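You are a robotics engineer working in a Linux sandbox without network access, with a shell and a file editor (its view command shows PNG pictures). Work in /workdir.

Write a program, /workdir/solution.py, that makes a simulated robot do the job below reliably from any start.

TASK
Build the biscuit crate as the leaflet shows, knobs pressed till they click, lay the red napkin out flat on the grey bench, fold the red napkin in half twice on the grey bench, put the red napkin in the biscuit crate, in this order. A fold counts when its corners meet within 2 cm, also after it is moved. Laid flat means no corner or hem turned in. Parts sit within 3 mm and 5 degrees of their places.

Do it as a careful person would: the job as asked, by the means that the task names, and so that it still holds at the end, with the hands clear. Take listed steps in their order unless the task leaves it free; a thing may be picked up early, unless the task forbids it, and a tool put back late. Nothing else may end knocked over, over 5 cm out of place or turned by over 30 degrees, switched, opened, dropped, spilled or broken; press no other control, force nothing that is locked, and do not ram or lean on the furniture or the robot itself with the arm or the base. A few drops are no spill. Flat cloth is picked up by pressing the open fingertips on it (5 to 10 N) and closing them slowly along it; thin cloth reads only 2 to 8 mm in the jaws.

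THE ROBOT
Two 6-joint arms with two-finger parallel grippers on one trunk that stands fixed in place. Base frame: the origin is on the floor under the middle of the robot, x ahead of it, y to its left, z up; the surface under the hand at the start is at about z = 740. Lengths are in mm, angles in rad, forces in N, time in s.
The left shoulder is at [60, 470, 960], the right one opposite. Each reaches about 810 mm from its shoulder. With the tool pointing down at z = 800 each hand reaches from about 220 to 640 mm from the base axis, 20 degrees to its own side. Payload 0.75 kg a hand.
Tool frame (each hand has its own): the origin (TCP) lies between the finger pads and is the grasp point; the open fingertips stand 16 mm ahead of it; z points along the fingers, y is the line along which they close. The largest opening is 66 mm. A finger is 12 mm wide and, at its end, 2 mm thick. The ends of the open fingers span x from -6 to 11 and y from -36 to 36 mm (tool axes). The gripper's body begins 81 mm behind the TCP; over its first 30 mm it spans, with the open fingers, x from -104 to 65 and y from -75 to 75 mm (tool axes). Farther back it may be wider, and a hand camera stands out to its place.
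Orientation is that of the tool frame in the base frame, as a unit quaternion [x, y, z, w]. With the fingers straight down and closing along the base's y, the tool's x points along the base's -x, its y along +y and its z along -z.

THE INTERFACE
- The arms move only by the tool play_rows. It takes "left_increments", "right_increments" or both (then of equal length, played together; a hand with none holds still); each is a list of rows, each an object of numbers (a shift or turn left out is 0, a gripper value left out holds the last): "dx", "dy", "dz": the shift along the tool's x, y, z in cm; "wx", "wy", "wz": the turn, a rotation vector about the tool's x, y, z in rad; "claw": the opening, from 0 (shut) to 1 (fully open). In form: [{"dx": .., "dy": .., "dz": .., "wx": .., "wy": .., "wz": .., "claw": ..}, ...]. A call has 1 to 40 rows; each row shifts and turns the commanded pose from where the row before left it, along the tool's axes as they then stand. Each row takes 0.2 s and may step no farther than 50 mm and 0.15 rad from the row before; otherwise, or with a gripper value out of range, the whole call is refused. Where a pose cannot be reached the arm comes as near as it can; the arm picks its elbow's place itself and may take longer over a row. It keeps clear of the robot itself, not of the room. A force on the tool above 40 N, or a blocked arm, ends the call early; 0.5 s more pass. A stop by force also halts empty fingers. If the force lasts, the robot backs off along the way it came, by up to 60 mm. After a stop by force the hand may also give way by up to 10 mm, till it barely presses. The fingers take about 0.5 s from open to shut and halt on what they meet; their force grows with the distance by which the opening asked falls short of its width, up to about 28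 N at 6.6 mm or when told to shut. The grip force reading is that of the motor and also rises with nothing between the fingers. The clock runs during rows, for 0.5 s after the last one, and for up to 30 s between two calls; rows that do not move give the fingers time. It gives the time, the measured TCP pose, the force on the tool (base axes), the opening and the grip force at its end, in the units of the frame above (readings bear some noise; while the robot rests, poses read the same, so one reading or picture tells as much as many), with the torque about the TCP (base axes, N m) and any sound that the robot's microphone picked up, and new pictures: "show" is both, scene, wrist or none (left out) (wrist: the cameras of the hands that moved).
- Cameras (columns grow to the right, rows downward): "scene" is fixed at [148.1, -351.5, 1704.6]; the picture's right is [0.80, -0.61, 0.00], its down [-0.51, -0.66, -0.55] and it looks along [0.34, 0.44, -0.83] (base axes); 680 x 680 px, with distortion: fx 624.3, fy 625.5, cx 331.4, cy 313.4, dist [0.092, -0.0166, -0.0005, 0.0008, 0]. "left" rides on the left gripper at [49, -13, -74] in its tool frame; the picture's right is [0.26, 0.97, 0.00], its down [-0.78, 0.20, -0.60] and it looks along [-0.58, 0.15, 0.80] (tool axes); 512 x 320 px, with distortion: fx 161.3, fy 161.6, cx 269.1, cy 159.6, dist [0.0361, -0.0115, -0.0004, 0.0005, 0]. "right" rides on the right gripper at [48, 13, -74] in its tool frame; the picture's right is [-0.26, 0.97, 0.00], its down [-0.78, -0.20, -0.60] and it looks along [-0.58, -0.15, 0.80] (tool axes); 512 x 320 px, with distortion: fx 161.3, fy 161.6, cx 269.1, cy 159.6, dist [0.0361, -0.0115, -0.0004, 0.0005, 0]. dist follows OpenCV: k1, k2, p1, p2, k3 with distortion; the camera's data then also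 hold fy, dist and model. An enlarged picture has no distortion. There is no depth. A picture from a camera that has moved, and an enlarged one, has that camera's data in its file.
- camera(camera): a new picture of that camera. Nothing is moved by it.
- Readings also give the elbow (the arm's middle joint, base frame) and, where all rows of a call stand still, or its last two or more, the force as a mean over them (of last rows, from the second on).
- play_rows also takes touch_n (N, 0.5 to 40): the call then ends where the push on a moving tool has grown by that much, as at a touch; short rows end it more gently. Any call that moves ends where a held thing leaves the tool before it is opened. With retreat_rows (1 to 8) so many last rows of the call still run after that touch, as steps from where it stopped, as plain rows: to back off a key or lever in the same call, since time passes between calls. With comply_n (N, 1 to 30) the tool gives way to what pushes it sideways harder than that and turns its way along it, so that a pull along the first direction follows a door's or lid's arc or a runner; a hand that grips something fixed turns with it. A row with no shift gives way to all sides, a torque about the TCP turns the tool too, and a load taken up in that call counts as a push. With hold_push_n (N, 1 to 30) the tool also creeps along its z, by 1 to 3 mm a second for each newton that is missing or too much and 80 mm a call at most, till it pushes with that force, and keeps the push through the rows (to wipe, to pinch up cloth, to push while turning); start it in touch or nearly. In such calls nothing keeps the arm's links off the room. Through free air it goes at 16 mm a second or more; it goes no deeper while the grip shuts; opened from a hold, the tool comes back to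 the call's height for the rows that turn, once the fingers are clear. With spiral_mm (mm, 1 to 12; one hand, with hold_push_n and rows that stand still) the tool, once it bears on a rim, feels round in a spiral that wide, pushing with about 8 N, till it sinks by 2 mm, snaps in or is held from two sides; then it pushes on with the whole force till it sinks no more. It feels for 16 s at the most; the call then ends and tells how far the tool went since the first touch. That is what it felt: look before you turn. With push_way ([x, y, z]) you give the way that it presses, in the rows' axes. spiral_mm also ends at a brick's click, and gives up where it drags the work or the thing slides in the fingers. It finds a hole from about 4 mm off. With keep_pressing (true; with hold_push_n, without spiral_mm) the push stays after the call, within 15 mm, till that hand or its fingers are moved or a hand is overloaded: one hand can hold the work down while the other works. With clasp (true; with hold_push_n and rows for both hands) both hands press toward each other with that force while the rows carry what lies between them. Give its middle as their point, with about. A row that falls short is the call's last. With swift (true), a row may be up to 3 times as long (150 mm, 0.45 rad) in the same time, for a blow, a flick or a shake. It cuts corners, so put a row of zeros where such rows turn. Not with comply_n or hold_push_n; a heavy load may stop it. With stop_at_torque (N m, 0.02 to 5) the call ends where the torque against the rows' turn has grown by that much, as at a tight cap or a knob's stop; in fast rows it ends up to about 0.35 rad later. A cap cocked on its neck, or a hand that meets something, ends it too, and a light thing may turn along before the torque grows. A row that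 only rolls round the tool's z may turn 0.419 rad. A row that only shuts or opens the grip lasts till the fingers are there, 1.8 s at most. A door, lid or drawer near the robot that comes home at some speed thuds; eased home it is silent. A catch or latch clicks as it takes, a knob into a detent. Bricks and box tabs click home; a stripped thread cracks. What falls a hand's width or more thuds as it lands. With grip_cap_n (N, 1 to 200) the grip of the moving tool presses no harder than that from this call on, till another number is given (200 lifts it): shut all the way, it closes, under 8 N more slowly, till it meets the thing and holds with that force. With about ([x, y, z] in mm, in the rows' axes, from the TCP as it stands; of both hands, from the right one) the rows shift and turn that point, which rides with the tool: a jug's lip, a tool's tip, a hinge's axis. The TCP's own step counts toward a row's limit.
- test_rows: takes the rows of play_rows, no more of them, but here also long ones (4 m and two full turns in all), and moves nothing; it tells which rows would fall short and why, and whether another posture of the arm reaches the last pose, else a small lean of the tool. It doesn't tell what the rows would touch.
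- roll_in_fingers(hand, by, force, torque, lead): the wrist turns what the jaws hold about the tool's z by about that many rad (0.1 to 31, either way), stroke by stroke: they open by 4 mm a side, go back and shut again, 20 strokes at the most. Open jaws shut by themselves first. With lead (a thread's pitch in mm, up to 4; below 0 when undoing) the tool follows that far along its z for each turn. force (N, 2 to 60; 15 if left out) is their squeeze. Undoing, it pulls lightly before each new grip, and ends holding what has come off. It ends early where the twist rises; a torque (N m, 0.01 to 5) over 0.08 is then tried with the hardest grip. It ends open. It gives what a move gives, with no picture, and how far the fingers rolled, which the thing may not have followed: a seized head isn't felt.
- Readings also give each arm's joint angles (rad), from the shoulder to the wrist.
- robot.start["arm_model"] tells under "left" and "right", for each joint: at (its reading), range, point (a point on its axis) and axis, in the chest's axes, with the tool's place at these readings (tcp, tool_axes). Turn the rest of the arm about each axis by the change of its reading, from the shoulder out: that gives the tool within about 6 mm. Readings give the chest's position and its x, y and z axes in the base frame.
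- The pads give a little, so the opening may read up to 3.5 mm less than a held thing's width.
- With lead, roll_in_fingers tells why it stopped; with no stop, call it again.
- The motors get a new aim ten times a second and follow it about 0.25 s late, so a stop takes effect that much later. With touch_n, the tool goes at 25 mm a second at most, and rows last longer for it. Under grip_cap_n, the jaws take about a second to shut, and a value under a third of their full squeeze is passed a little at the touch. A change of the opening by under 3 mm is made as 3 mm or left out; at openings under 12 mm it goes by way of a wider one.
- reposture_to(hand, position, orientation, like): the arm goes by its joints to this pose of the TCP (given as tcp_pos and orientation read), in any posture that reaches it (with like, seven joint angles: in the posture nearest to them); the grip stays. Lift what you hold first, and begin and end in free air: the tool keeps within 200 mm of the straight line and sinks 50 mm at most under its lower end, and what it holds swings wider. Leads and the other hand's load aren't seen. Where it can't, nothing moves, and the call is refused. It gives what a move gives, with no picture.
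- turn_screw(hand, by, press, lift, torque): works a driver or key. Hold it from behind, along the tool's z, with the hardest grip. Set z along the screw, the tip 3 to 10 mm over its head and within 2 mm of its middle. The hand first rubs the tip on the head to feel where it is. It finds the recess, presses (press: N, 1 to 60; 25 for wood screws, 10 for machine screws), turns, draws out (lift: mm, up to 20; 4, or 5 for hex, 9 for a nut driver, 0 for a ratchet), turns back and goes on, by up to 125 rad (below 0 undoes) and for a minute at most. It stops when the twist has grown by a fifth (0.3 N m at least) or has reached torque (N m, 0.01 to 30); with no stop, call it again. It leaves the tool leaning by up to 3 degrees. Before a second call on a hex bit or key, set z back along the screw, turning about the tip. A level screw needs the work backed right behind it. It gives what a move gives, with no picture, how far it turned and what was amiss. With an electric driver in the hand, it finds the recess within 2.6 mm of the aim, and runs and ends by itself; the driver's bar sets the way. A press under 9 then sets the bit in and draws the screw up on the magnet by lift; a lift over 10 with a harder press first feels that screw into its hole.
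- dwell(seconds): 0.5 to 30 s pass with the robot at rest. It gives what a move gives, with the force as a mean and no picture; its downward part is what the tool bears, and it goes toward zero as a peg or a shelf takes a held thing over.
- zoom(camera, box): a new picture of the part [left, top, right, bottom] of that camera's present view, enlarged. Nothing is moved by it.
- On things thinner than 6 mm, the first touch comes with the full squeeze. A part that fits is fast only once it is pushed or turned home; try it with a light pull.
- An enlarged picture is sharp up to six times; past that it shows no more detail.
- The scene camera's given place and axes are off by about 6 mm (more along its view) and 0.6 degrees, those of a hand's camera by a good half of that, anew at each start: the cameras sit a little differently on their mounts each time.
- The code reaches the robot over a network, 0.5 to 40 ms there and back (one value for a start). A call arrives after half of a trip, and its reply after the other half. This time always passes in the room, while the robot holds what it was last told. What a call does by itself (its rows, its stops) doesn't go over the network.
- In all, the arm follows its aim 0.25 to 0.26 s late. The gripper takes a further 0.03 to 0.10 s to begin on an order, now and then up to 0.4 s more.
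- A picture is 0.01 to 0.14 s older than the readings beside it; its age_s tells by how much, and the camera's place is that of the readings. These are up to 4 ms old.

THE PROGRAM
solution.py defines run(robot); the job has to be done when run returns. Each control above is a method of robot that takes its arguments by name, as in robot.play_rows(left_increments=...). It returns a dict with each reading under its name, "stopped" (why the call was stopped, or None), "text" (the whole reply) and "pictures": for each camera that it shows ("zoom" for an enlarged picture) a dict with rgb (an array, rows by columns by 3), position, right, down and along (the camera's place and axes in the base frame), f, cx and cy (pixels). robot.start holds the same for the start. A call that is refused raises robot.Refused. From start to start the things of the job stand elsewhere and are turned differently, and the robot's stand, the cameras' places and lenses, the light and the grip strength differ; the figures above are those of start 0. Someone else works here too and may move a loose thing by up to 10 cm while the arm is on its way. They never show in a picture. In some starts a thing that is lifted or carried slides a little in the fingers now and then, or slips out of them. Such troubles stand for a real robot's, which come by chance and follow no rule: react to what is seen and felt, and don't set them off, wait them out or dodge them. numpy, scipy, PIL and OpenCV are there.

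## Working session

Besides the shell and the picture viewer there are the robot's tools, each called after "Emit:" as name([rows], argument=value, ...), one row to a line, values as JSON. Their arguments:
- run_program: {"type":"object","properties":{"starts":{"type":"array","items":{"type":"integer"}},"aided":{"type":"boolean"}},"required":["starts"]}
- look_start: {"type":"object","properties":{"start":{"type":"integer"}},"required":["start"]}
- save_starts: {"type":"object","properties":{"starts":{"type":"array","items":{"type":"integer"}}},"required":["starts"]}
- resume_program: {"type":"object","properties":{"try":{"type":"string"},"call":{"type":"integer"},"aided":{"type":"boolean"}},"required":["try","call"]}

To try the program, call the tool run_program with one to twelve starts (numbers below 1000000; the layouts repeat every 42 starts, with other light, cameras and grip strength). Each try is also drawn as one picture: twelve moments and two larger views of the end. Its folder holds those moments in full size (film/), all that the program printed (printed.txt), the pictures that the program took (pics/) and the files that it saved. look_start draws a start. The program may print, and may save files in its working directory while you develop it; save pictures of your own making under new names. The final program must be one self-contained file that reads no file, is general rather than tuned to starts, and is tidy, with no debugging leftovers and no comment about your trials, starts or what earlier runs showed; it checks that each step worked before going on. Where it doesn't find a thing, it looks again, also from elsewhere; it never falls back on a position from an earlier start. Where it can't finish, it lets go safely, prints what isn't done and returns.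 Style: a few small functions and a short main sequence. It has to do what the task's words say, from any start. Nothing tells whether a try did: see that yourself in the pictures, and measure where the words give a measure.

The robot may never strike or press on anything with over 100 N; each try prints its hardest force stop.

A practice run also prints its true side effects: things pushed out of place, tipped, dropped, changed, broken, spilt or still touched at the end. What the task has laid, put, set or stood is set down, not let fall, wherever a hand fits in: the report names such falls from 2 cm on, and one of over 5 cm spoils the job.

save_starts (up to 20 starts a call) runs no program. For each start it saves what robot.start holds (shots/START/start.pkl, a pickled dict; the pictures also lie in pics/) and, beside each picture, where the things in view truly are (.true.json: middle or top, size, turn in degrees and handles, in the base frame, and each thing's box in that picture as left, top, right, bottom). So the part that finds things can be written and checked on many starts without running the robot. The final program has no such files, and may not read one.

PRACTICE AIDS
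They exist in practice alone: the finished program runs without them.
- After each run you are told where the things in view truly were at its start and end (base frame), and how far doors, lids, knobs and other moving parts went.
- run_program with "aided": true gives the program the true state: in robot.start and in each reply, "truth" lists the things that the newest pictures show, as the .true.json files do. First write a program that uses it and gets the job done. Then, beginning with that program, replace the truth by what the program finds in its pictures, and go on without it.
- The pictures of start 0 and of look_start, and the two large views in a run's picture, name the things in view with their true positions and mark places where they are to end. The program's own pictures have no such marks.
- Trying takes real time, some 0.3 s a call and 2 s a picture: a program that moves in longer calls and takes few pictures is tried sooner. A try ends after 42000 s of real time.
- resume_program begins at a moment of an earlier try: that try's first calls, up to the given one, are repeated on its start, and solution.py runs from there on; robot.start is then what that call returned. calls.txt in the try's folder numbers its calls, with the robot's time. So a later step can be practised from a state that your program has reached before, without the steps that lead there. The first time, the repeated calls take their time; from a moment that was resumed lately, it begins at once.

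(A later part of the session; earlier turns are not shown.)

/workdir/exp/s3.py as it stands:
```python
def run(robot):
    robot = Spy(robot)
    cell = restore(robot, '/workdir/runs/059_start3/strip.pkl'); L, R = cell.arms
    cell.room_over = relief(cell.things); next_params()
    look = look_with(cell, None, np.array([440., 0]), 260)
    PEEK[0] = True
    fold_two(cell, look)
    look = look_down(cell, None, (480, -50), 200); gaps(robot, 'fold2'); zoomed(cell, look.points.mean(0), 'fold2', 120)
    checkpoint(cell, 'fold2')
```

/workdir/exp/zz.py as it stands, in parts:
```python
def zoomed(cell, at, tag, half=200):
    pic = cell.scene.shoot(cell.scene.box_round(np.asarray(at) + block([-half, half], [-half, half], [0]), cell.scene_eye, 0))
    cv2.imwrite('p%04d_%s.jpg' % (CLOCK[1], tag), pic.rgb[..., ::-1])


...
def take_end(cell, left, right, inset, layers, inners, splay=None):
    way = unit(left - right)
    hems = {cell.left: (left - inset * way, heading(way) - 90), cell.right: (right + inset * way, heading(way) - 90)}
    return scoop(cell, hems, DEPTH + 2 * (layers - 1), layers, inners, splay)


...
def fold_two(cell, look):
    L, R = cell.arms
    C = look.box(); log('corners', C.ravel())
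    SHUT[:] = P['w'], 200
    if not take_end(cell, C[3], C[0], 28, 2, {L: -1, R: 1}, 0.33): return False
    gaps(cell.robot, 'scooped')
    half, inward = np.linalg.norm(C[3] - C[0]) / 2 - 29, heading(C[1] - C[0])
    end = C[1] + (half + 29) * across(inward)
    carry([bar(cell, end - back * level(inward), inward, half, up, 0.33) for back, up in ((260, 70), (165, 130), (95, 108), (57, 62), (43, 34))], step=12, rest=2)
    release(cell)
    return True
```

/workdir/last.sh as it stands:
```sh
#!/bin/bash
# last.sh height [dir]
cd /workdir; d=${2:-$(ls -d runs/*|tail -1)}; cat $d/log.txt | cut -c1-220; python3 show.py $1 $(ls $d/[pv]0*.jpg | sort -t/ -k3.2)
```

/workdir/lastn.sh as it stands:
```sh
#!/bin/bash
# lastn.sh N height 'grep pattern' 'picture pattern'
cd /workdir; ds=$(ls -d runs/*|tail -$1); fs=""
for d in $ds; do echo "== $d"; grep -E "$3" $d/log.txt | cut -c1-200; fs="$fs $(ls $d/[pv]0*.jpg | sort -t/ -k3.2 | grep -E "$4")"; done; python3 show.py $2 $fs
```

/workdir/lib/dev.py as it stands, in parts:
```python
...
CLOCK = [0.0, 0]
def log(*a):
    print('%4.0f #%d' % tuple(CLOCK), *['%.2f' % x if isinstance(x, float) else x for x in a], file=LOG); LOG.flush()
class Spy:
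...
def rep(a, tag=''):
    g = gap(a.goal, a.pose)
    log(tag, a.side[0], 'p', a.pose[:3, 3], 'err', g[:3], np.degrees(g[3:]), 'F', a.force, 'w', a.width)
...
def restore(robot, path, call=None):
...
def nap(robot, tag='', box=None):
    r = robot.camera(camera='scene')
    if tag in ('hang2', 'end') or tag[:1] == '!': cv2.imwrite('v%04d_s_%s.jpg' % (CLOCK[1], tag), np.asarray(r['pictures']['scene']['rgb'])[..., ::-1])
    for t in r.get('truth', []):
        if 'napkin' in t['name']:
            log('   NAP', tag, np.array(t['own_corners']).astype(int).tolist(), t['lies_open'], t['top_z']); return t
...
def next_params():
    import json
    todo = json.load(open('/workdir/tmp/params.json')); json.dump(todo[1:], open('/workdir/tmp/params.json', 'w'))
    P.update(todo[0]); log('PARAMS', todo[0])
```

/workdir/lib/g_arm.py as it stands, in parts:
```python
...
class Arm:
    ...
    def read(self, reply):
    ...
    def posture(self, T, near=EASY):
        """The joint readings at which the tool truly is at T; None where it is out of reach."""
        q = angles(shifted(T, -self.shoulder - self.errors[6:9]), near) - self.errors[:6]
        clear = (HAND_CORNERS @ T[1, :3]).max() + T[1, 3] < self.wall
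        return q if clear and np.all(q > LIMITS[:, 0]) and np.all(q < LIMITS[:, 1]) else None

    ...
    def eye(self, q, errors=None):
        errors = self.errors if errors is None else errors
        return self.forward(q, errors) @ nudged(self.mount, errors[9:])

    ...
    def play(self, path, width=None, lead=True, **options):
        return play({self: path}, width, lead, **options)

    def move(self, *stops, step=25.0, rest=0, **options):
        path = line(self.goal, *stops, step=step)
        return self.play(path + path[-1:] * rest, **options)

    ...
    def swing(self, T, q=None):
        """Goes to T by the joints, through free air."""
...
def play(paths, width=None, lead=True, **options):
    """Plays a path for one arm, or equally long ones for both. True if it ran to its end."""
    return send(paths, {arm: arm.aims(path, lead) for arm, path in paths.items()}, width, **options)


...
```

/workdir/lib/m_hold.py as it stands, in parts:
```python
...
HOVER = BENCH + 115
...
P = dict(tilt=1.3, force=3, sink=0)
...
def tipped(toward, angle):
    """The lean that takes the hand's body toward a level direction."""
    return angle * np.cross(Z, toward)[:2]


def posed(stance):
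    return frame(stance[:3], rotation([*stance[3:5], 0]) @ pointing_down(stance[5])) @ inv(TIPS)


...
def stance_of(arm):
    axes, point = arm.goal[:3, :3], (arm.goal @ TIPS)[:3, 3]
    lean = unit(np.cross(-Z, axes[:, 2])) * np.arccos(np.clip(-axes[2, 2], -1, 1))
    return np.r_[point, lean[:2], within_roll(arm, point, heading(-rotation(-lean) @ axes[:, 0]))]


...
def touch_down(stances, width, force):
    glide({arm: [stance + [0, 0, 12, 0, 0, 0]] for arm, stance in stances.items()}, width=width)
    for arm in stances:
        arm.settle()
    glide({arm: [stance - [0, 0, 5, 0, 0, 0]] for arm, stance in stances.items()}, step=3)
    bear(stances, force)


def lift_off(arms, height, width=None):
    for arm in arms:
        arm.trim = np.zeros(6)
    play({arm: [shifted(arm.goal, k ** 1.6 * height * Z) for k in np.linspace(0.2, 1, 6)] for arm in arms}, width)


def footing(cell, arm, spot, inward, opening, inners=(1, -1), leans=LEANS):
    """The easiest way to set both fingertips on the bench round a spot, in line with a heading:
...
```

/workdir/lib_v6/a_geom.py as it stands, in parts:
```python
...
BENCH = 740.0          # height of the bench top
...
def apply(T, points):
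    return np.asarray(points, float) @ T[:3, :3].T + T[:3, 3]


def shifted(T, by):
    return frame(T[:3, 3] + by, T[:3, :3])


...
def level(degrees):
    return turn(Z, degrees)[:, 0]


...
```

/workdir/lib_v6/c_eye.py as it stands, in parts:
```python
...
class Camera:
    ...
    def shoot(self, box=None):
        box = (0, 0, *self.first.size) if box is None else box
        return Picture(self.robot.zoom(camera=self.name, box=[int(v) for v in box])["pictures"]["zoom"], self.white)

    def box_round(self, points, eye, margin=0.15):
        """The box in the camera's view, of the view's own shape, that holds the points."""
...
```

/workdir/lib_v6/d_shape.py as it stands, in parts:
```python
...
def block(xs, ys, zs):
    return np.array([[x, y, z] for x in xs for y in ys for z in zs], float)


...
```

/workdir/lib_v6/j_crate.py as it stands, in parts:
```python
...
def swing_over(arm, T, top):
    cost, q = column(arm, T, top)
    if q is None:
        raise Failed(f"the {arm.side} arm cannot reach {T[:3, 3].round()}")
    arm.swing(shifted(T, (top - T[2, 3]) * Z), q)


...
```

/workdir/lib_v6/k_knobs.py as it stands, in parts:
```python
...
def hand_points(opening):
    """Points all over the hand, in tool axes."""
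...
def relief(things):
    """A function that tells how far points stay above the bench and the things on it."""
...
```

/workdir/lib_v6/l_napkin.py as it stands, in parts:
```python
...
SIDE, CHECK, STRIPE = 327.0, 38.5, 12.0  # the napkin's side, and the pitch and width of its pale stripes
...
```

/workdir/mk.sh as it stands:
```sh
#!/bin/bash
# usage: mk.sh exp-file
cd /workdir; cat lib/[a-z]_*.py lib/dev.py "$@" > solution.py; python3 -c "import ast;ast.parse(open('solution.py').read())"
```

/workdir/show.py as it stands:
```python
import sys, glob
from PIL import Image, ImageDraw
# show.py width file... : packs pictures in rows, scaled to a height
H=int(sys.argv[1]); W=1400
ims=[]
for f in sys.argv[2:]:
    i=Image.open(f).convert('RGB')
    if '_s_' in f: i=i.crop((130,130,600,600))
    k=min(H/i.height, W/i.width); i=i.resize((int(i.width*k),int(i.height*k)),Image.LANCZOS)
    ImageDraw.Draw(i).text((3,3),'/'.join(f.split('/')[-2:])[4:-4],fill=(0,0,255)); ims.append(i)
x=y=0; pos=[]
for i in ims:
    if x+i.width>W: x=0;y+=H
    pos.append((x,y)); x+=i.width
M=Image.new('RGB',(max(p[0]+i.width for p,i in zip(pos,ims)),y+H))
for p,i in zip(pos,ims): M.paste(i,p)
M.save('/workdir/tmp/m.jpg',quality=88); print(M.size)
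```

View /workdir/tmp/m.jpg

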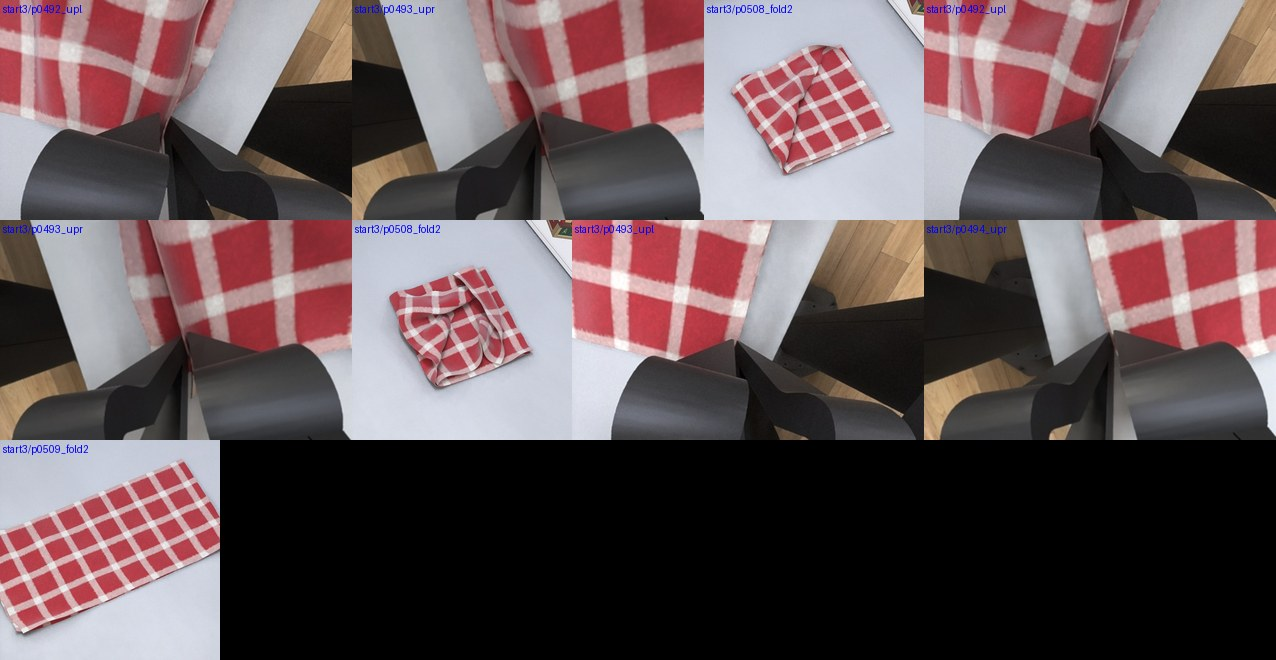

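```bash
cd /workdir && grep -h "NAP flat" runs/055*/log.txt; cat > exp/s4.py <<'E'


def side_shot(arm, at, tag, half=32):
    pic = arm.camera.shoot(arm.camera.box_round(np.asarray(at) + block([-half, half], [-half, half], [0, 15]), arm.eye(arm.joints), 0))
    cv2.imwrite('p%04d_%s.jpg' % (CLOCK[1], tag), pic.rgb[..., ::-1])


def run(robot):
    robot = Spy(robot)
    cell = restore(robot, '/workdir/runs/059_start3/strip.pkl'); L, R = cell.arms
    cell.room_over = relief(cell.things); next_params()
    at = np.array([300, -50, BENCH + 3])
    for T in (aimed(L, at, d, b, e, r, off) for e in (25, 30, 35) for d in (200, 240) for b in (100, 90, 110) for off in (25, 10, 0) for r in (0, 180, 90, -90)):
        if L.posture(T) is not None and apply(T, hand_points(66))[:, 2].min() > BENCH + 12: break
    log('watch', T[:3, 3], T[:3, 2])
    L.swing(shifted(T, 100 * Z), L.posture(T)); L.move(T, width=66)
    side_shot(L, at, 'before')
    inward, edge, depth = 5.2, np.array([285.3, -46.8, 741]), P['depth']
    cost, stance, R.inner = footing(cell, R, edge + (depth / 2 - 7) * level(inward), inward, depth + 16, [1], [P['splay']])
    stance = stance + np.r_[0, 0, 0, tipped(-level(inward), P['tilt'] / (depth + 16)), 0]
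    swing_over(R, posed(stance), HOVER)
    touch_down({R: stance}, depth + 16, P['force'])
    side_shot(L, at, 'down'); rep(R)
    for k in (0.75, 0.5, 0.25, 0):
        R.play([shifted(R.goal, j * (depth + 16) / 8 * level(inward)) for j in (0.5, 1, 1)], max(k * (depth + 16), P['w']), False)
        side_shot(L, at, 'shut'); rep(R); nap(robot)
    lift_off([R], 16); side_shot(L, at, 'up'); nap(robot); rep(R)
    lift_off([R], 25); side_shot(L, at + 20 * Z, 'up', 45); nap(robot); rep(R)
E
echo '[{"w":2.5,"tilt":1.3,"force":3,"depth":32,"splay":0.33}]' > tmp/params.json; ./mk.sh exp/zz.py exp/s4.py
```

```text
   0 #428    NAP flat [[580, 178, 742], [585, -145, 751], [268, -159, 741], [257, 164, 741]] 0.96 751.00
```

Emit:
resume_program(try="059_start3", call=476, aided=true)

```text
start 3: the program ran to its end; ended at 699 s after 27 calls; force stops 0; side effects: napkin is still touched; picture: runs/063_start3/film.png
truly, at the start (base frame, mm): crate base middle [493.0, 64.0, 779.0], turned -78.0 degrees; green fir side middle [475.0, 405.0, 773.0], turned 0.0 degrees; red star side middle [475.0, 370.0, 773.0], turned 0.0 degrees; cream arched side middle [475.0, 335.0, 784.0], turned 0.0 degrees; green fir side middle [475.0, 300.0, 773.0], turned 0.0 degrees; handle rail middle [475.0, 486.0, 781.0], turned 0.0 degrees; handle rail middle [475.0, 443.0, 781.0], turned 0.0 degrees; red corner knob middle [303.0, 489.0, 759.0], turned -78.0 degrees; red corner knob middle [277.0, 421.0, 752.0], turned 149.0 degrees; red corner knob middle [320.0, 347.0, 759.0], turned -102.0 degrees; red corner knob middle [268.0, 248.0, 750.0], turned -119.0 degrees; red napkin middle [428.0, -245.0, 756.0], its own corners [[388.0, -284.0, 741.0], [329.0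, -239.0, 754.0], [415.0, -145.0, 741.0], [532.0, -329.0, 741.0]], 35% lying open; grey bench top [645.0, 30.0, 740.0], turned 90.0 degrees; biscuit crate top [493.0, 64.0, 749.0], turned -78.0 degrees; crate parts board middle [450.0, 390.0, 750.0], turned -90.0 degrees
truly, at the end (base frame, mm): crate base middle [366.0, -367.0, 779.0], turned -87.0 degrees; green fir side middle [475.0, 405.0, 773.0], turned 0.0 degrees; red star side middle [475.0, 370.0, 773.0], turned 0.0 degrees; cream arched side middle [475.0, 335.0, 784.0], turned 0.0 degrees; green fir side middle [475.0, 300.0, 773.0], turned 0.0 degrees; handle rail middle [475.0, 486.0, 781.0], turned 0.0 degrees; handle rail middle [475.0, 443.0, 781.0], turned 0.0 degrees; red corner knob middle [303.0, 489.0, 759.0], turned -78.0 degrees; red corner knob middle [277.0, 421.0, 752.0], turned 149.0 degrees; red corner knob middle [320.0, 347.0, 759.0], turned -102.0 degrees; red corner knob middle [268.0, 248.0, 750.0], turned -119.0 degrees; red napkin middle [440.0, 12.0, 748.0], its own corners [[609.0, -45.0, 741.0], [300.0, -69.0, 749.0], [320.0, -68.0, 800.0], [611.0, -47.0, 752.0]], 47% lying open; grey bench top [645.0, 30.0, 740.0], turned 90.0 degrees; crate parts board middle [450.0, 390.0, 750.0], turned -90.0 degrees
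```

```bash
cd /workdir && ./last.sh 290
```

```text
   0 #476 PARAMS {'w': 2.5, 'tilt': 1.3, 'force': 3, 'depth': 32, 'splay': 0.33}
   0 #476 watch [284.1  41.4 823.9] [ 0.1 -0.8 -0.6]
 689 #485  r p [294.7 -54.1 755.7] err [ 0.   0.6 -0.2] [ 0.4 -0.3 -0. ] F [-0.2  1.3  7.1] w 47.50
 690 #487  r p [296.4 -54.  756. ] err [-4.2  0.2  0.1] [ 0.1 -0.   0.4] F [-6.4 -6.4  8.1] w 35.40
 690 #488    NAP  [[618, -43, 741], [288, -68, 750], [294, -73, 750], [622, -45, 751]] 0.51 753.00
 692 #490  r p [302.7 -52.8 755.9] err [-3.9  0.8  0. ] [-0.1 -0.1  0.4] F [-6.7 -6.6  9.5] w 24.40
 692 #491    NAP  [[611, -46, 741], [291, -68, 748], [298, -76, 747], [615, -49, 751]] 0.50 754.00
 694 #493  r p [308.6 -52.7 756.1] err [-3.9  0.4  0.3] [-0.2 -0.1  0.5] F [-5.8 -5.7  9.3] w 12.20
 694 #494    NAP  [[609, -45, 741], [304, -65, 748], [303, -73, 754], [612, -47, 752]] 0.47 767.00
 695 #496  r p [313.7 -51.8 756.4] err [-4.8  0.7  0.5] [ 0.  -0.1  0.3] F [-7.4 -6.6  9.9] w 2.20
 695 #497    NAP  [[609, -45, 741], [307, -68, 749], [312, -67, 760], [611, -47, 752]] 0.47 768.00
 697 #500    NAP  [[609, -45, 741], [302, -69, 749], [318, -68, 775], [611, -47, 752]] 0.47 784.00
 697 #500  r p [319.9 -52.5 771.9] err [1.4 0.  0. ] [-0.  -0.   0.2] F [-1.2 -1.  -6.1] w 2.40
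 699 #503    NAP  [[609, -45, 741], [300, -69, 749], [320, -68, 800], [611, -47, 752]] 0.47 808.00
 699 #503  r p [320.1 -53.2 796.5] err [ 1.6 -0.6 -0.4] [-0.1 -0.1 -0.1] F [-1.4  0.4 -6.8] w 2.40
(1392, 870)
```

View /workdir/tmp/m.jpg

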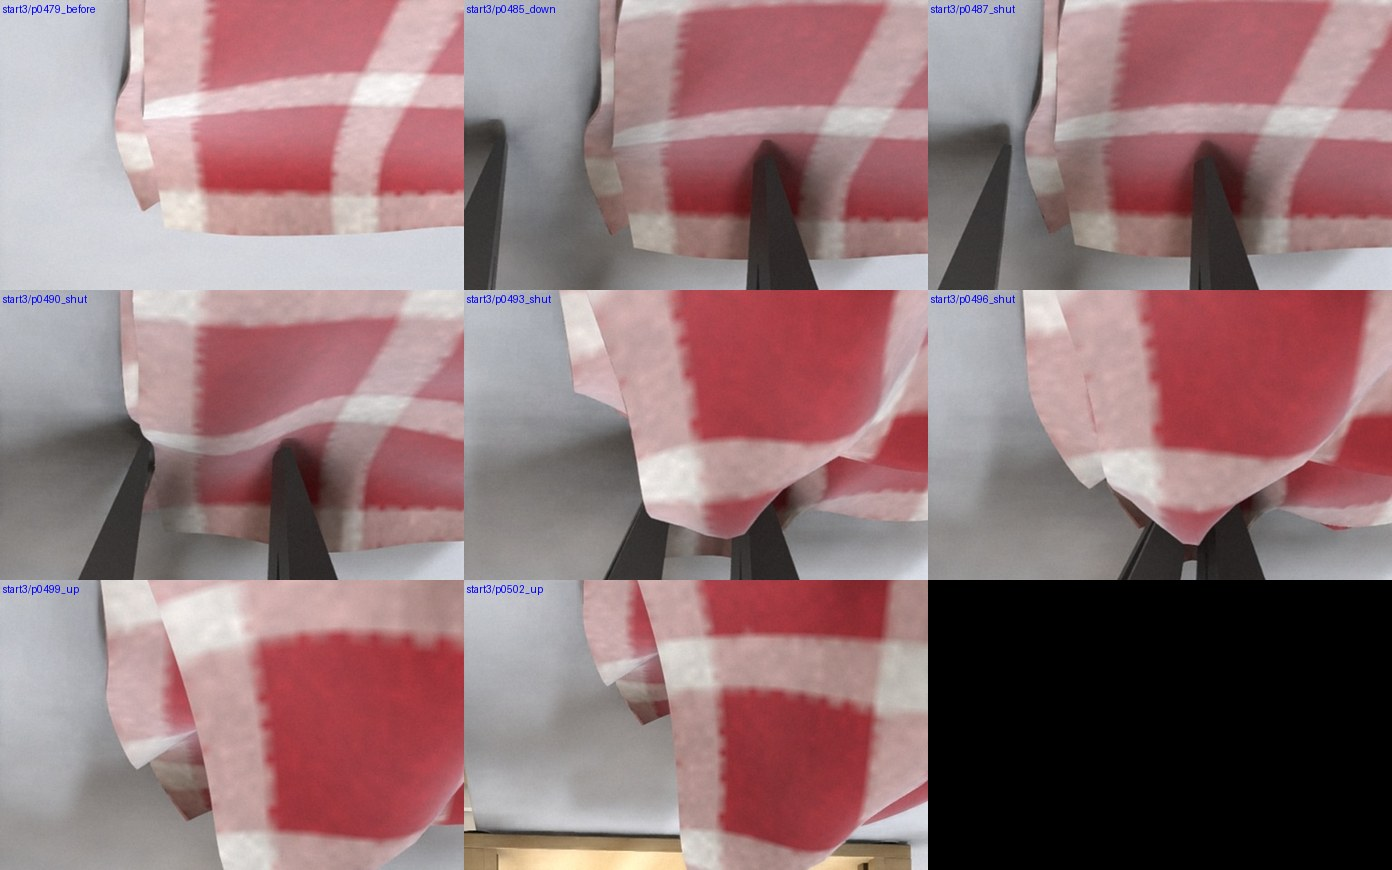

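```bash
cd /workdir && python3 - <<'E'
s=open('exp/s4.py').read()
s=s.replace("pic.rgb[..., ::-1])","pic.rgb[::-1, ::-1, ::-1])").replace("    side_shot(L, at, 'before')\n","")
s=s[:s.index("    inward, edge, depth")]+'''    inward, edge, depth, opening = 5.2, np.array([285.3, -46.8, 741]), P['depth'], P['opening']
    cost, stance, R.inner = footing(cell, R, edge + (depth - opening / 2) * level(inward), inward, opening, [1], [P['splay']])
    stance = stance + np.r_[0, 0, 0, tipped(-level(inward), P['tilt'] / opening), 0]
    swing_over(R, posed(stance), HOVER)
    touch_down({R: stance}, opening, P['force'])
    side_shot(L, at + 10 * X, 'down', 40); rep(R)
    ks = np.r_[np.linspace(0, 1, 9)[1:], 1, 1]
    R.play([shifted(R.goal, k * P['along'] * opening / 2 * level(inward)) for k in ks], np.where(opening * (1 - ks) < 12, P['w'], opening * (1 - ks)), False)
    side_shot(L, at + 10 * X, 'shut', 40); rep(R); nap(robot)
    lift_off([R], 45); side_shot(R, stance_of(R)[:3] - 10 * Z, 'up', 45); nap(robot); rep(R)
'''
open('exp/s4.py','w').write(s)
import json
b=dict(w=2.5,tilt=0,force=7,depth=32,opening=46,splay=0.33,along=1)
json.dump([dict(b,tilt=-1),dict(b,depth=50,opening=40,along=0,force=8),dict(b,depth=46,opening=60)],open('tmp/params.json','w'))
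E
./mk.sh exp/zz.py exp/s4.py
```

```text
(no output)
```

Emit:
resume_program(try="059_start3", call=476, aided=true)

```text
start 3: the program ran to its end; ended at 694 s after 14 calls; force stops 0; side effects: napkin is still touched; picture: runs/064_start3/film.png
truly, at the start (base frame, mm): crate base middle [493.0, 64.0, 779.0], turned -78.0 degrees; green fir side middle [475.0, 405.0, 773.0], turned 0.0 degrees; red star side middle [475.0, 370.0, 773.0], turned 0.0 degrees; cream arched side middle [475.0, 335.0, 784.0], turned 0.0 degrees; green fir side middle [475.0, 300.0, 773.0], turned 0.0 degrees; handle rail middle [475.0, 486.0, 781.0], turned 0.0 degrees; handle rail middle [475.0, 443.0, 781.0], turned 0.0 degrees; red corner knob middle [303.0, 489.0, 759.0], turned -78.0 degrees; red corner knob middle [277.0, 421.0, 752.0], turned 149.0 degrees; red corner knob middle [320.0, 347.0, 759.0], turned -102.0 degrees; red corner knob middle [268.0, 248.0, 750.0], turned -119.0 degrees; red napkin middle [428.0, -245.0, 756.0], its own corners [[388.0, -284.0, 741.0], [329.0, -239.0, 754.0], [415.0, -145.0, 741.0], [532.0, -329.0, 741.0]], 35% lying open; grey bench top [645.0, 30.0, 740.0], turned 90.0 degrees; biscuit crate top [493.0, 64.0, 749.0], turned -78.0 degrees; crate parts board middle [450.0, 390.0, 750.0], turned -90.0 degrees
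truly, at the end (base frame, mm): crate base middle [366.0, -367.0, 779.0], turned -87.0 degrees; green fir side middle [475.0, 405.0, 773.0], turned 0.0 degrees; red star side middle [475.0, 370.0, 773.0], turned 0.0 degrees; cream arched side middle [475.0, 335.0, 784.0], turned 0.0 degrees; green fir side middle [475.0, 300.0, 773.0], turned 0.0 degrees; handle rail middle [475.0, 486.0, 781.0], turned 0.0 degrees; handle rail middle [475.0, 443.0, 781.0], turned 0.0 degrees; red corner knob middle [303.0, 489.0, 759.0], turned -78.0 degrees; red corner knob middle [277.0, 421.0, 752.0], turned 149.0 degrees; red corner knob middle [320.0, 347.0, 759.0], turned -102.0 degrees; red corner knob middle [268.0, 248.0, 750.0], turned -119.0 degrees; red napkin middle [438.0, 15.0, 745.0], its own corners [[606.0, -47.0, 741.0], [290.0, -64.0, 751.0], [314.0, -64.0, 776.0], [603.0, -53.0, 748.0]], 48% lying open; grey bench top [645.0, 30.0, 740.0], turned 90.0 degrees; crate parts board middle [450.0, 390.0, 750.0], turned -90.0 degrees
```

Emit:
resume_program(try="059_start3", call=476, aided=true)

```text
start 3: the program ran to its end; ended at 699 s after 14 calls; force stops 0; side effects: napkin is still touched; picture: runs/065_start3/film.png
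truly, at the start (base frame, mm): crate base middle [493.0, 64.0, 779.0], turned -78.0 degrees; green fir side middle [475.0, 405.0, 773.0], turned 0.0 degrees; red star side middle [475.0, 370.0, 773.0], turned 0.0 degrees; cream arched side middle [475.0, 335.0, 784.0], turned 0.0 degrees; green fir side middle [475.0, 300.0, 773.0], turned 0.0 degrees; handle rail middle [475.0, 486.0, 781.0], turned 0.0 degrees; handle rail middle [475.0, 443.0, 781.0], turned 0.0 degrees; red corner knob middle [303.0, 489.0, 759.0], turned -78.0 degrees; red corner knob middle [277.0, 421.0, 752.0], turned 149.0 degrees; red corner knob middle [320.0, 347.0, 759.0], turned -102.0 degrees; red corner knob middle [268.0, 248.0, 750.0], turned -119.0 degrees; red napkin middle [428.0, -245.0, 756.0], its own corners [[388.0, -284.0, 741.0], [329.0, -239.0, 754.0], [415.0, -145.0, 741.0], [532.0, -329.0, 741.0]], 35% lying open; grey bench top [645.0, 30.0, 740.0], turned 90.0 degrees; biscuit crate top [493.0, 64.0, 749.0], turned -78.0 degrees; crate parts board middle [450.0, 390.0, 750.0], turned -90.0 degrees
truly, at the end (base frame, mm): crate base middle [366.0, -367.0, 779.0], turned -87.0 degrees; green fir side middle [475.0, 405.0, 773.0], turned 0.0 degrees; red star side middle [475.0, 370.0, 773.0], turned 0.0 degrees; cream arched side middle [475.0, 335.0, 784.0], turned 0.0 degrees; green fir side middle [475.0, 300.0, 773.0], turned 0.0 degrees; handle rail middle [475.0, 486.0, 781.0], turned 0.0 degrees; handle rail middle [475.0, 443.0, 781.0], turned 0.0 degrees; red corner knob middle [303.0, 489.0, 759.0], turned -78.0 degrees; red corner knob middle [277.0, 421.0, 752.0], turned 149.0 degrees; red corner knob middle [320.0, 347.0, 759.0], turned -102.0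 degrees; red corner knob middle [268.0, 248.0, 750.0], turned -119.0 degrees; red napkin middle [436.0, 11.0, 744.0], its own corners [[610.0, -46.0, 741.0], [289.0, -70.0, 752.0], [313.0, -71.0, 760.0], [598.0, -58.0, 749.0]], 49% lying open; grey bench top [645.0, 30.0, 740.0], turned 90.0 degrees; crate parts board middle [450.0, 390.0, 750.0], turned -90.0 degrees
```

Emit:
resume_program(try="059_start3", call=476, aided=true)

```text
start 3: the program ran to its end; ended at 694 s after 14 calls; force stops 0; side effects: napkin is still touched; picture: runs/066_start3/film.png
truly, at the start (base frame, mm): crate base middle [493.0, 64.0, 779.0], turned -78.0 degrees; green fir side middle [475.0, 405.0, 773.0], turned 0.0 degrees; red star side middle [475.0, 370.0, 773.0], turned 0.0 degrees; cream arched side middle [475.0, 335.0, 784.0], turned 0.0 degrees; green fir side middle [475.0, 300.0, 773.0], turned 0.0 degrees; handle rail middle [475.0, 486.0, 781.0], turned 0.0 degrees; handle rail middle [475.0, 443.0, 781.0], turned 0.0 degrees; red corner knob middle [303.0, 489.0, 759.0], turned -78.0 degrees; red corner knob middle [277.0, 421.0, 752.0], turned 149.0 degrees; red corner knob middle [320.0, 347.0, 759.0], turned -102.0 degrees; red corner knob middle [268.0, 248.0, 750.0], turned -119.0 degrees; red napkin middle [428.0, -245.0, 756.0], its own corners [[388.0, -284.0, 741.0], [329.0, -239.0, 754.0], [415.0, -145.0, 741.0], [532.0, -329.0, 741.0]], 35% lying open; grey bench top [645.0, 30.0, 740.0], turned 90.0 degrees; biscuit crate top [493.0, 64.0, 749.0], turned -78.0 degrees; crate parts board middle [450.0, 390.0, 750.0], turned -90.0 degrees
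truly, at the end (base frame, mm): crate base middle [366.0, -367.0, 779.0], turned -87.0 degrees; green fir side middle [475.0, 405.0, 773.0], turned 0.0 degrees; red star side middle [475.0, 370.0, 773.0], turned 0.0 degrees; cream arched side middle [475.0, 335.0, 784.0], turned 0.0 degrees; green fir side middle [475.0, 300.0, 773.0], turned 0.0 degrees; handle rail middle [475.0, 486.0, 781.0], turned 0.0 degrees; handle rail middle [475.0, 443.0, 781.0], turned 0.0 degrees; red corner knob middle [303.0, 489.0, 759.0], turned -78.0 degrees; red corner knob middle [277.0, 421.0, 752.0], turned 149.0 degrees; red corner knob middle [320.0, 347.0, 759.0], turned -102.0 degrees; red corner knob middle [268.0, 248.0, 750.0], turned -119.0 degrees; red napkin middle [447.0, 15.0, 749.0], its own corners [[611.0, -47.0, 741.0], [323.0, -62.0, 791.0], [324.0, -69.0, 796.0], [615.0, -49.0, 751.0]], 46% lying open; grey bench top [645.0, 30.0, 740.0], turned 90.0 degrees; crate parts board middle [450.0, 390.0, 750.0], turned -90.0 degrees
```

```bash
cd /workdir && ./lastn.sh 3 250 'PARAMS|STOP|SCOOPED|NAP| r p' '.'
```

```text
== runs/064_start3
   0 #476 PARAMS {'w': 2.5, 'tilt': -1, 'force': 7, 'depth': 32, 'opening': 46, 'splay': 0.33, 'along': 1}
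 689 #484  r p [296.4 -54.1 756.5] err [ 1.   0.5 -0.2] [ 0.3 -0.6  0.2] F [ 0.7  2.4 12.8] w 45.90
 692 #486  r p [310.4 -51.6 756.1] err [-7.9  1.  -0.6] [-0.   0.3  0.4] F [-8.5 -7.1 16.1] w 7.60
 692 #487    NAP  [[606, -47, 741], [297, -63, 751], [304, -70, 749], [603, -53, 748]] 0.49 764.00
 694 #488    STOP play_rows stopped in row 4 (right hand): the held thing left the tool; the commanded pose is now the measured one
 694 #490    NAP  [[606, -47, 741], [290, -64, 751], [314, -64, 776], [603, -53, 748]] 0.48 784.00
 694 #490  r p [318.2 -51.3 776. ] err [0. 0. 0.] [0. 0. 0.] F [2.4 2.7 0.7] w 2.40
== runs/065_start3
   0 #476 PARAMS {'w': 2.5, 'tilt': 0, 'force': 8, 'depth': 50, 'opening': 40, 'splay': 0.33, 'along': 0}
 689 #484  r p [316.3 -52.4 756.3] err [ 0.4  0.4 -0.2] [ 0.3 -0.1 -0.1] F [ 1.2  1.5 13.9] w 39.90
 697 #486  r p [314.5 -51.4 756. ] err [-1.4  1.4 -0.5] [0.3 0.2 0. ] F [-1.1 -0.8 15.3] w 7.80
 697 #487    NAP  [[611, -45, 741], [298, -65, 751], [313, -68, 746], [606, -53, 748]] 0.48 760.00
 699 #488    STOP play_rows stopped in row 4 (right hand): the held thing left the tool; the commanded pose is now the measured one
 699 #490    NAP  [[610, -46, 741], [289, -70, 752], [313, -71, 760], [598, -58, 749]] 0.49 773.00
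 699 #490  r p [313.6 -53.2 773.9] err [0. 0. 0.] [0. 0. 0.] F [2.7 3.2 0.5] w 2.70
== runs/066_start3
   0 #476 PARAMS {'w': 2.5, 'tilt': 0, 'force': 7, 'depth': 46, 'opening': 60, 'splay': 0.33, 'along': 1}
 689 #484  r p [302.6 -53.9 755.9] err [ 0.6  0.2 -0.3] [ 0.2 -0.4  0.3] F [-1.7 -1.6 12.8] w 59.70
 692 #486  r p [324.6 -48.9 756.4] err [-7.3  2.5  0.2] [0.2 0.2 0.4] F [-8.9 -6.6 15.1] w 7.50
 692 #487    NAP  [[611, -47, 741], [313, -59, 748], [314, -66, 754], [615, -49, 751]] 0.48 758.00
 694 #490    NAP  [[611, -47, 741], [323, -62, 791], [324, -69, 796], [615, -49, 751]] 0.46 804.00
 694 #490  r p [332.6 -50.7 802.4] err [0.7 0.6 1.2] [ 0.3 -0.5 -0. ] F [ 0.8  3.3 -7.1] w 4.00
(1200, 750)
```

View /workdir/tmp/m.jpg

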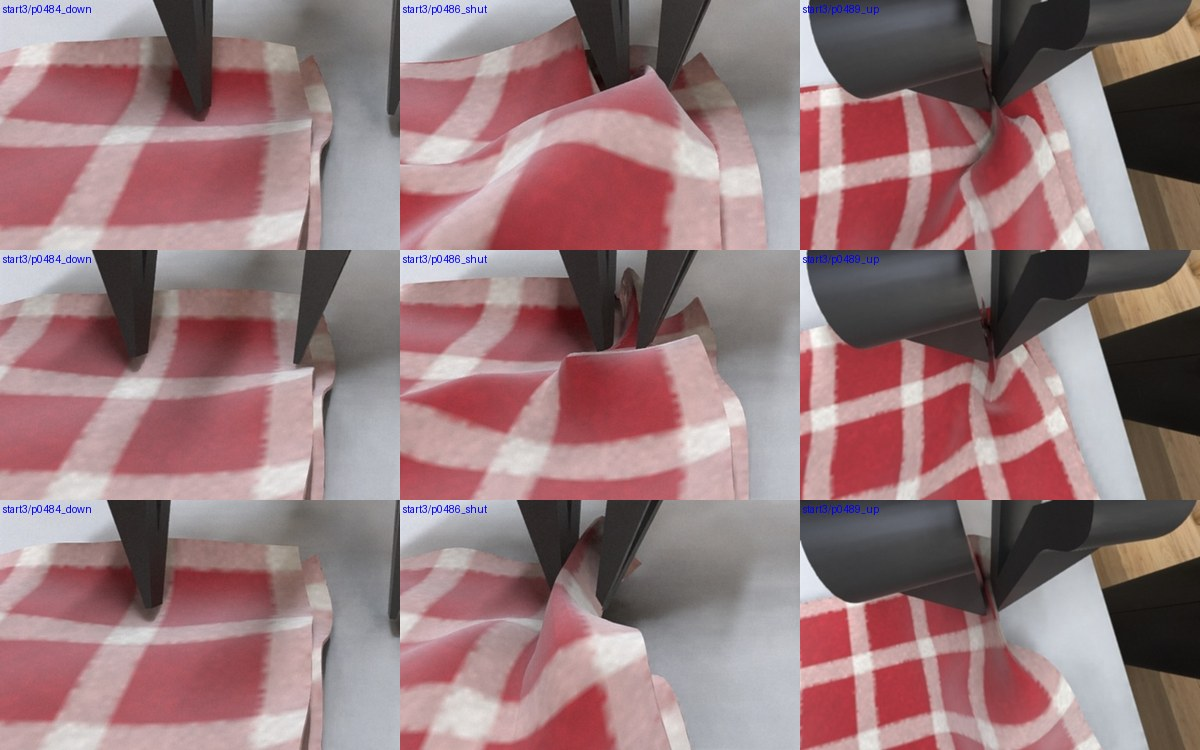

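```bash
cd /workdir && python3 - <<'E'
s=open('exp/zz.py').read()
s=s.replace("DEPTH + 2 * (layers - 1), layers","P['depth'], layers")
s=s.replace("((260, 70), (165, 130), (95, 108), (57, 62), (43, 34))","arc(P['depth'], P['last'])")
s+='''

def arc(depth, last):
    radius = SIDE / 2 - depth - 5
    return [(SIDE / 2 + radius * np.cos(a), radius * np.sin(a)) for a in np.radians([35, 65, 92, 122, 148])] + [last]
'''
open('exp/zz.py','w').write(s)
import json
b=dict(w=3,tilt=0,force=5,depth=48,last=(58,32))
json.dump([b,dict(b,w=2,force=3.5,tilt=0.7,last=(58,24))],open('tmp/params.json','w'))
E
./mk.sh exp/zz.py exp/s3.py
```

```text
(no output)
```

Emit:
resume_program(try="059_start3", call=476, aided=true)

```text
start 3: the program ran to its end; ended at 708 s after 33 calls; force stops 0; side effects: none; picture: runs/067_start3/film.png
truly, at the start (base frame, mm): crate base middle [493.0, 64.0, 779.0], turned -78.0 degrees; green fir side middle [475.0, 405.0, 773.0], turned 0.0 degrees; red star side middle [475.0, 370.0, 773.0], turned 0.0 degrees; cream arched side middle [475.0, 335.0, 784.0], turned 0.0 degrees; green fir side middle [475.0, 300.0, 773.0], turned 0.0 degrees; handle rail middle [475.0, 486.0, 781.0], turned 0.0 degrees; handle rail middle [475.0, 443.0, 781.0], turned 0.0 degrees; red corner knob middle [303.0, 489.0, 759.0], turned -78.0 degrees; red corner knob middle [277.0, 421.0, 752.0], turned 149.0 degrees; red corner knob middle [320.0, 347.0, 759.0], turned -102.0 degrees; red corner knob middle [268.0, 248.0, 750.0], turned -119.0 degrees; red napkin middle [428.0, -245.0, 756.0], its own corners [[388.0, -284.0, 741.0], [329.0, -239.0, 754.0], [415.0, -145.0, 741.0], [532.0, -329.0, 741.0]], 35% lying open; grey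 bench top [645.0, 30.0, 740.0], turned 90.0 degrees; biscuit crate top [493.0, 64.0, 749.0], turned -78.0 degrees; crate parts board middle [450.0, 390.0, 750.0], turned -90.0 degrees
truly, at the end (base frame, mm): crate base middle [366.0, -367.0, 779.0], turned -87.0 degrees; green fir side middle [475.0, 405.0, 773.0], turned 0.0 degrees; red star side middle [475.0, 370.0, 773.0], turned 0.0 degrees; cream arched side middle [475.0, 335.0, 784.0], turned 0.0 degrees; green fir side middle [475.0, 300.0, 773.0], turned 0.0 degrees; handle rail middle [475.0, 486.0, 781.0], turned 0.0 degrees; handle rail middle [475.0, 443.0, 781.0], turned 0.0 degrees; red corner knob middle [303.0, 489.0, 759.0], turned -78.0 degrees; red corner knob middle [277.0, 421.0, 752.0], turned 149.0 degrees; red corner knob middle [320.0, 347.0, 759.0], turned -102.0 degrees; red corner knob middle [268.0, 248.0, 750.0], turned -119.0 degrees; red napkin middle [528.0, 25.0, 744.0], its own corners [[609.0, -42.0, 741.0], [603.0, -34.0, 763.0], [612.0, -46.0, 755.0], [613.0, -46.0, 741.0]], 25% lying open; grey bench top [645.0, 30.0, 740.0], turned 90.0 degrees; crate parts board middle [450.0, 390.0, 750.0], turned -90.0 degrees
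```

Emit:
resume_program(try="059_start3", call=476, aided=true)

```text
start 3: the program ran to its end; ended at 706 s after 32 calls; force stops 0; side effects: none; picture: runs/068_start3/film.png
truly, at the start (base frame, mm): crate base middle [493.0, 64.0, 779.0], turned -78.0 degrees; green fir side middle [475.0, 405.0, 773.0], turned 0.0 degrees; red star side middle [475.0, 370.0, 773.0], turned 0.0 degrees; cream arched side middle [475.0, 335.0, 784.0], turned 0.0 degrees; green fir side middle [475.0, 300.0, 773.0], turned 0.0 degrees; handle rail middle [475.0, 486.0, 781.0], turned 0.0 degrees; handle rail middle [475.0, 443.0, 781.0], turned 0.0 degrees; red corner knob middle [303.0, 489.0, 759.0], turned -78.0 degrees; red corner knob middle [277.0, 421.0, 752.0], turned 149.0 degrees; red corner knob middle [320.0, 347.0, 759.0], turned -102.0 degrees; red corner knob middle [268.0, 248.0, 750.0], turned -119.0 degrees; red napkin middle [428.0, -245.0, 756.0], its own corners [[388.0, -284.0, 741.0], [329.0, -239.0, 754.0], [415.0, -145.0, 741.0], [532.0, -329.0, 741.0]], 35% lying open; grey bench top [645.0, 30.0, 740.0], turned 90.0 degrees; biscuit crate top [493.0, 64.0, 749.0], turned -78.0 degrees; crate parts board middle [450.0, 390.0, 750.0], turned -90.0 degrees
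truly, at the end (base frame, mm): crate base middle [366.0, -367.0, 779.0], turned -87.0 degrees; green fir side middle [475.0, 405.0, 773.0], turned 0.0 degrees; red star side middle [475.0, 370.0, 773.0], turned 0.0 degrees; cream arched side middle [475.0, 335.0, 784.0], turned 0.0 degrees; green fir side middle [475.0, 300.0, 773.0], turned 0.0 degrees; handle rail middle [475.0, 486.0, 781.0], turned 0.0 degrees; handle rail middle [475.0, 443.0, 781.0], turned 0.0 degrees; red corner knob middle [303.0, 489.0, 759.0], turned -78.0 degrees; red corner knob middle [277.0, 421.0, 752.0], turned 149.0 degrees; red corner knob middle [320.0, 347.0, 759.0], turned -102.0 degrees; red corner knob middle [268.0, 248.0, 750.0], turned -119.0 degrees; red napkin middle [514.0, 32.0, 745.0], its own corners [[609.0, -40.0, 741.0], [500.0, -5.0, 747.0], [608.0, -29.0, 752.0], [613.0, -43.0, 747.0]], 27% lying open; grey bench top [645.0, 30.0, 740.0], turned 90.0 degrees; crate parts board middle [450.0, 390.0, 750.0], turned -90.0 degrees
```

```bash
cd /workdir && ./lastn.sh 2 200 'PARAMS|STOP|SCOOPED|NAP|over . p' 'over|open|fold2'
```

```text
== runs/067_start3
   0 #476 PARAMS {'w': 3, 'tilt': 0, 'force': 5, 'depth': 48, 'last': [58, 32]}
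 692 #490    STOP play_rows stopped in row 7 (left hand): the held thing left the tool; the commanded pose is now the measured one
 694 #492   SCOOPED 48 [3.1, 3.4] [3.1, 3.3]
 694 #495    NAP scooped [[609, -42, 741], [318, -62, 756], [319, -69, 760], [613, -44, 750]] 0.44 777.00
 701 #497    NAP over [[609, -42, 741], [556, -39, 756], [556, -47, 759], [612, -45, 750]] 0.25 788.00
 701 #497   over l p [550.5  96.6 778.6] err [-3.5 -0.5 -6. ] [ 0.2  0.4 -0. ] F [ 0.9 -2.7  2.9] w 3.10
 701 #497   over r p [558.3 -32.1 775.7] err [-4.2  0.7 -6.1] [-0.3  0.4  0.3] F [3.4 3.7 2.5] w 3.30
 701 #498     over l p [550.5  96.6 778.6] err [-3.5 -0.5 -6. ] [ 0.2  0.4 -0. ] F [ 0.9 -2.7  2.9] w 3.10
 701 #499     over r p [558.3 -32.1 775.7] err [-4.2  0.7 -6.1] [-0.3  0.4  0.3] F [3.4 3.7 2.5] w 3.30
 702 #501    NAP open [[609, -42, 741], [604, -34, 763], [612, -45, 755], [613, -46, 741]] 0.25 775.00
 708 #508    NAP fold2 [[609, -42, 741], [603, -34, 763], [612, -46, 755], [613, -46, 741]] 0.25 765.00
== runs/068_start3
   0 #476 PARAMS {'w': 2, 'tilt': 0.7, 'force': 3.5, 'depth': 48, 'last': [58, 24]}
 694 #491   SCOOPED 48 [3.4, 10.8] [3.4, 10.0]
 694 #494    NAP scooped [[609, -40, 741], [324, -59, 759], [331, -65, 778], [613, -41, 750]] 0.43 778.00
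 699 #495    STOP play_rows stopped in row 21 (right hand): the held thing left the tool; the commanded pose is now the measured one
 699 #496    NAP over [[609, -40, 741], [497, -10, 762], [520, -43, 832], [613, -41, 750]] 0.27 851.00
 699 #496   over l p [509.3  94.7 842.6] err [0. 0. 0.] [0. 0. 0.] F [ 2.2 -1.9  0.2] w 3.40
 699 #496   over r p [519.  -35.3 841.8] err [0. 0. 0.] [0. 0. 0.] F [3.1 2.6 0.3] w 2.20
 699 #497     over l p [509.3  94.7 842.6] err [0. 0. 0.] [0. 0. 0.] F [ 2.2 -1.9  0.2] w 3.40
 699 #498     over r p [519.  -35.3 841.8] err [0. 0. 0.] [0. 0. 0.] F [3.1 2.6 0.3] w 2.20
 700 #500    NAP open [[609, -40, 741], [500, -5, 747], [608, -29, 752], [613, -43, 747]] 0.27 780.00
 706 #507    NAP fold2 [[609, -40, 741], [500, -5, 747], [608, -29, 752], [613, -43, 747]] 0.27 780.00
(1280, 600)
```

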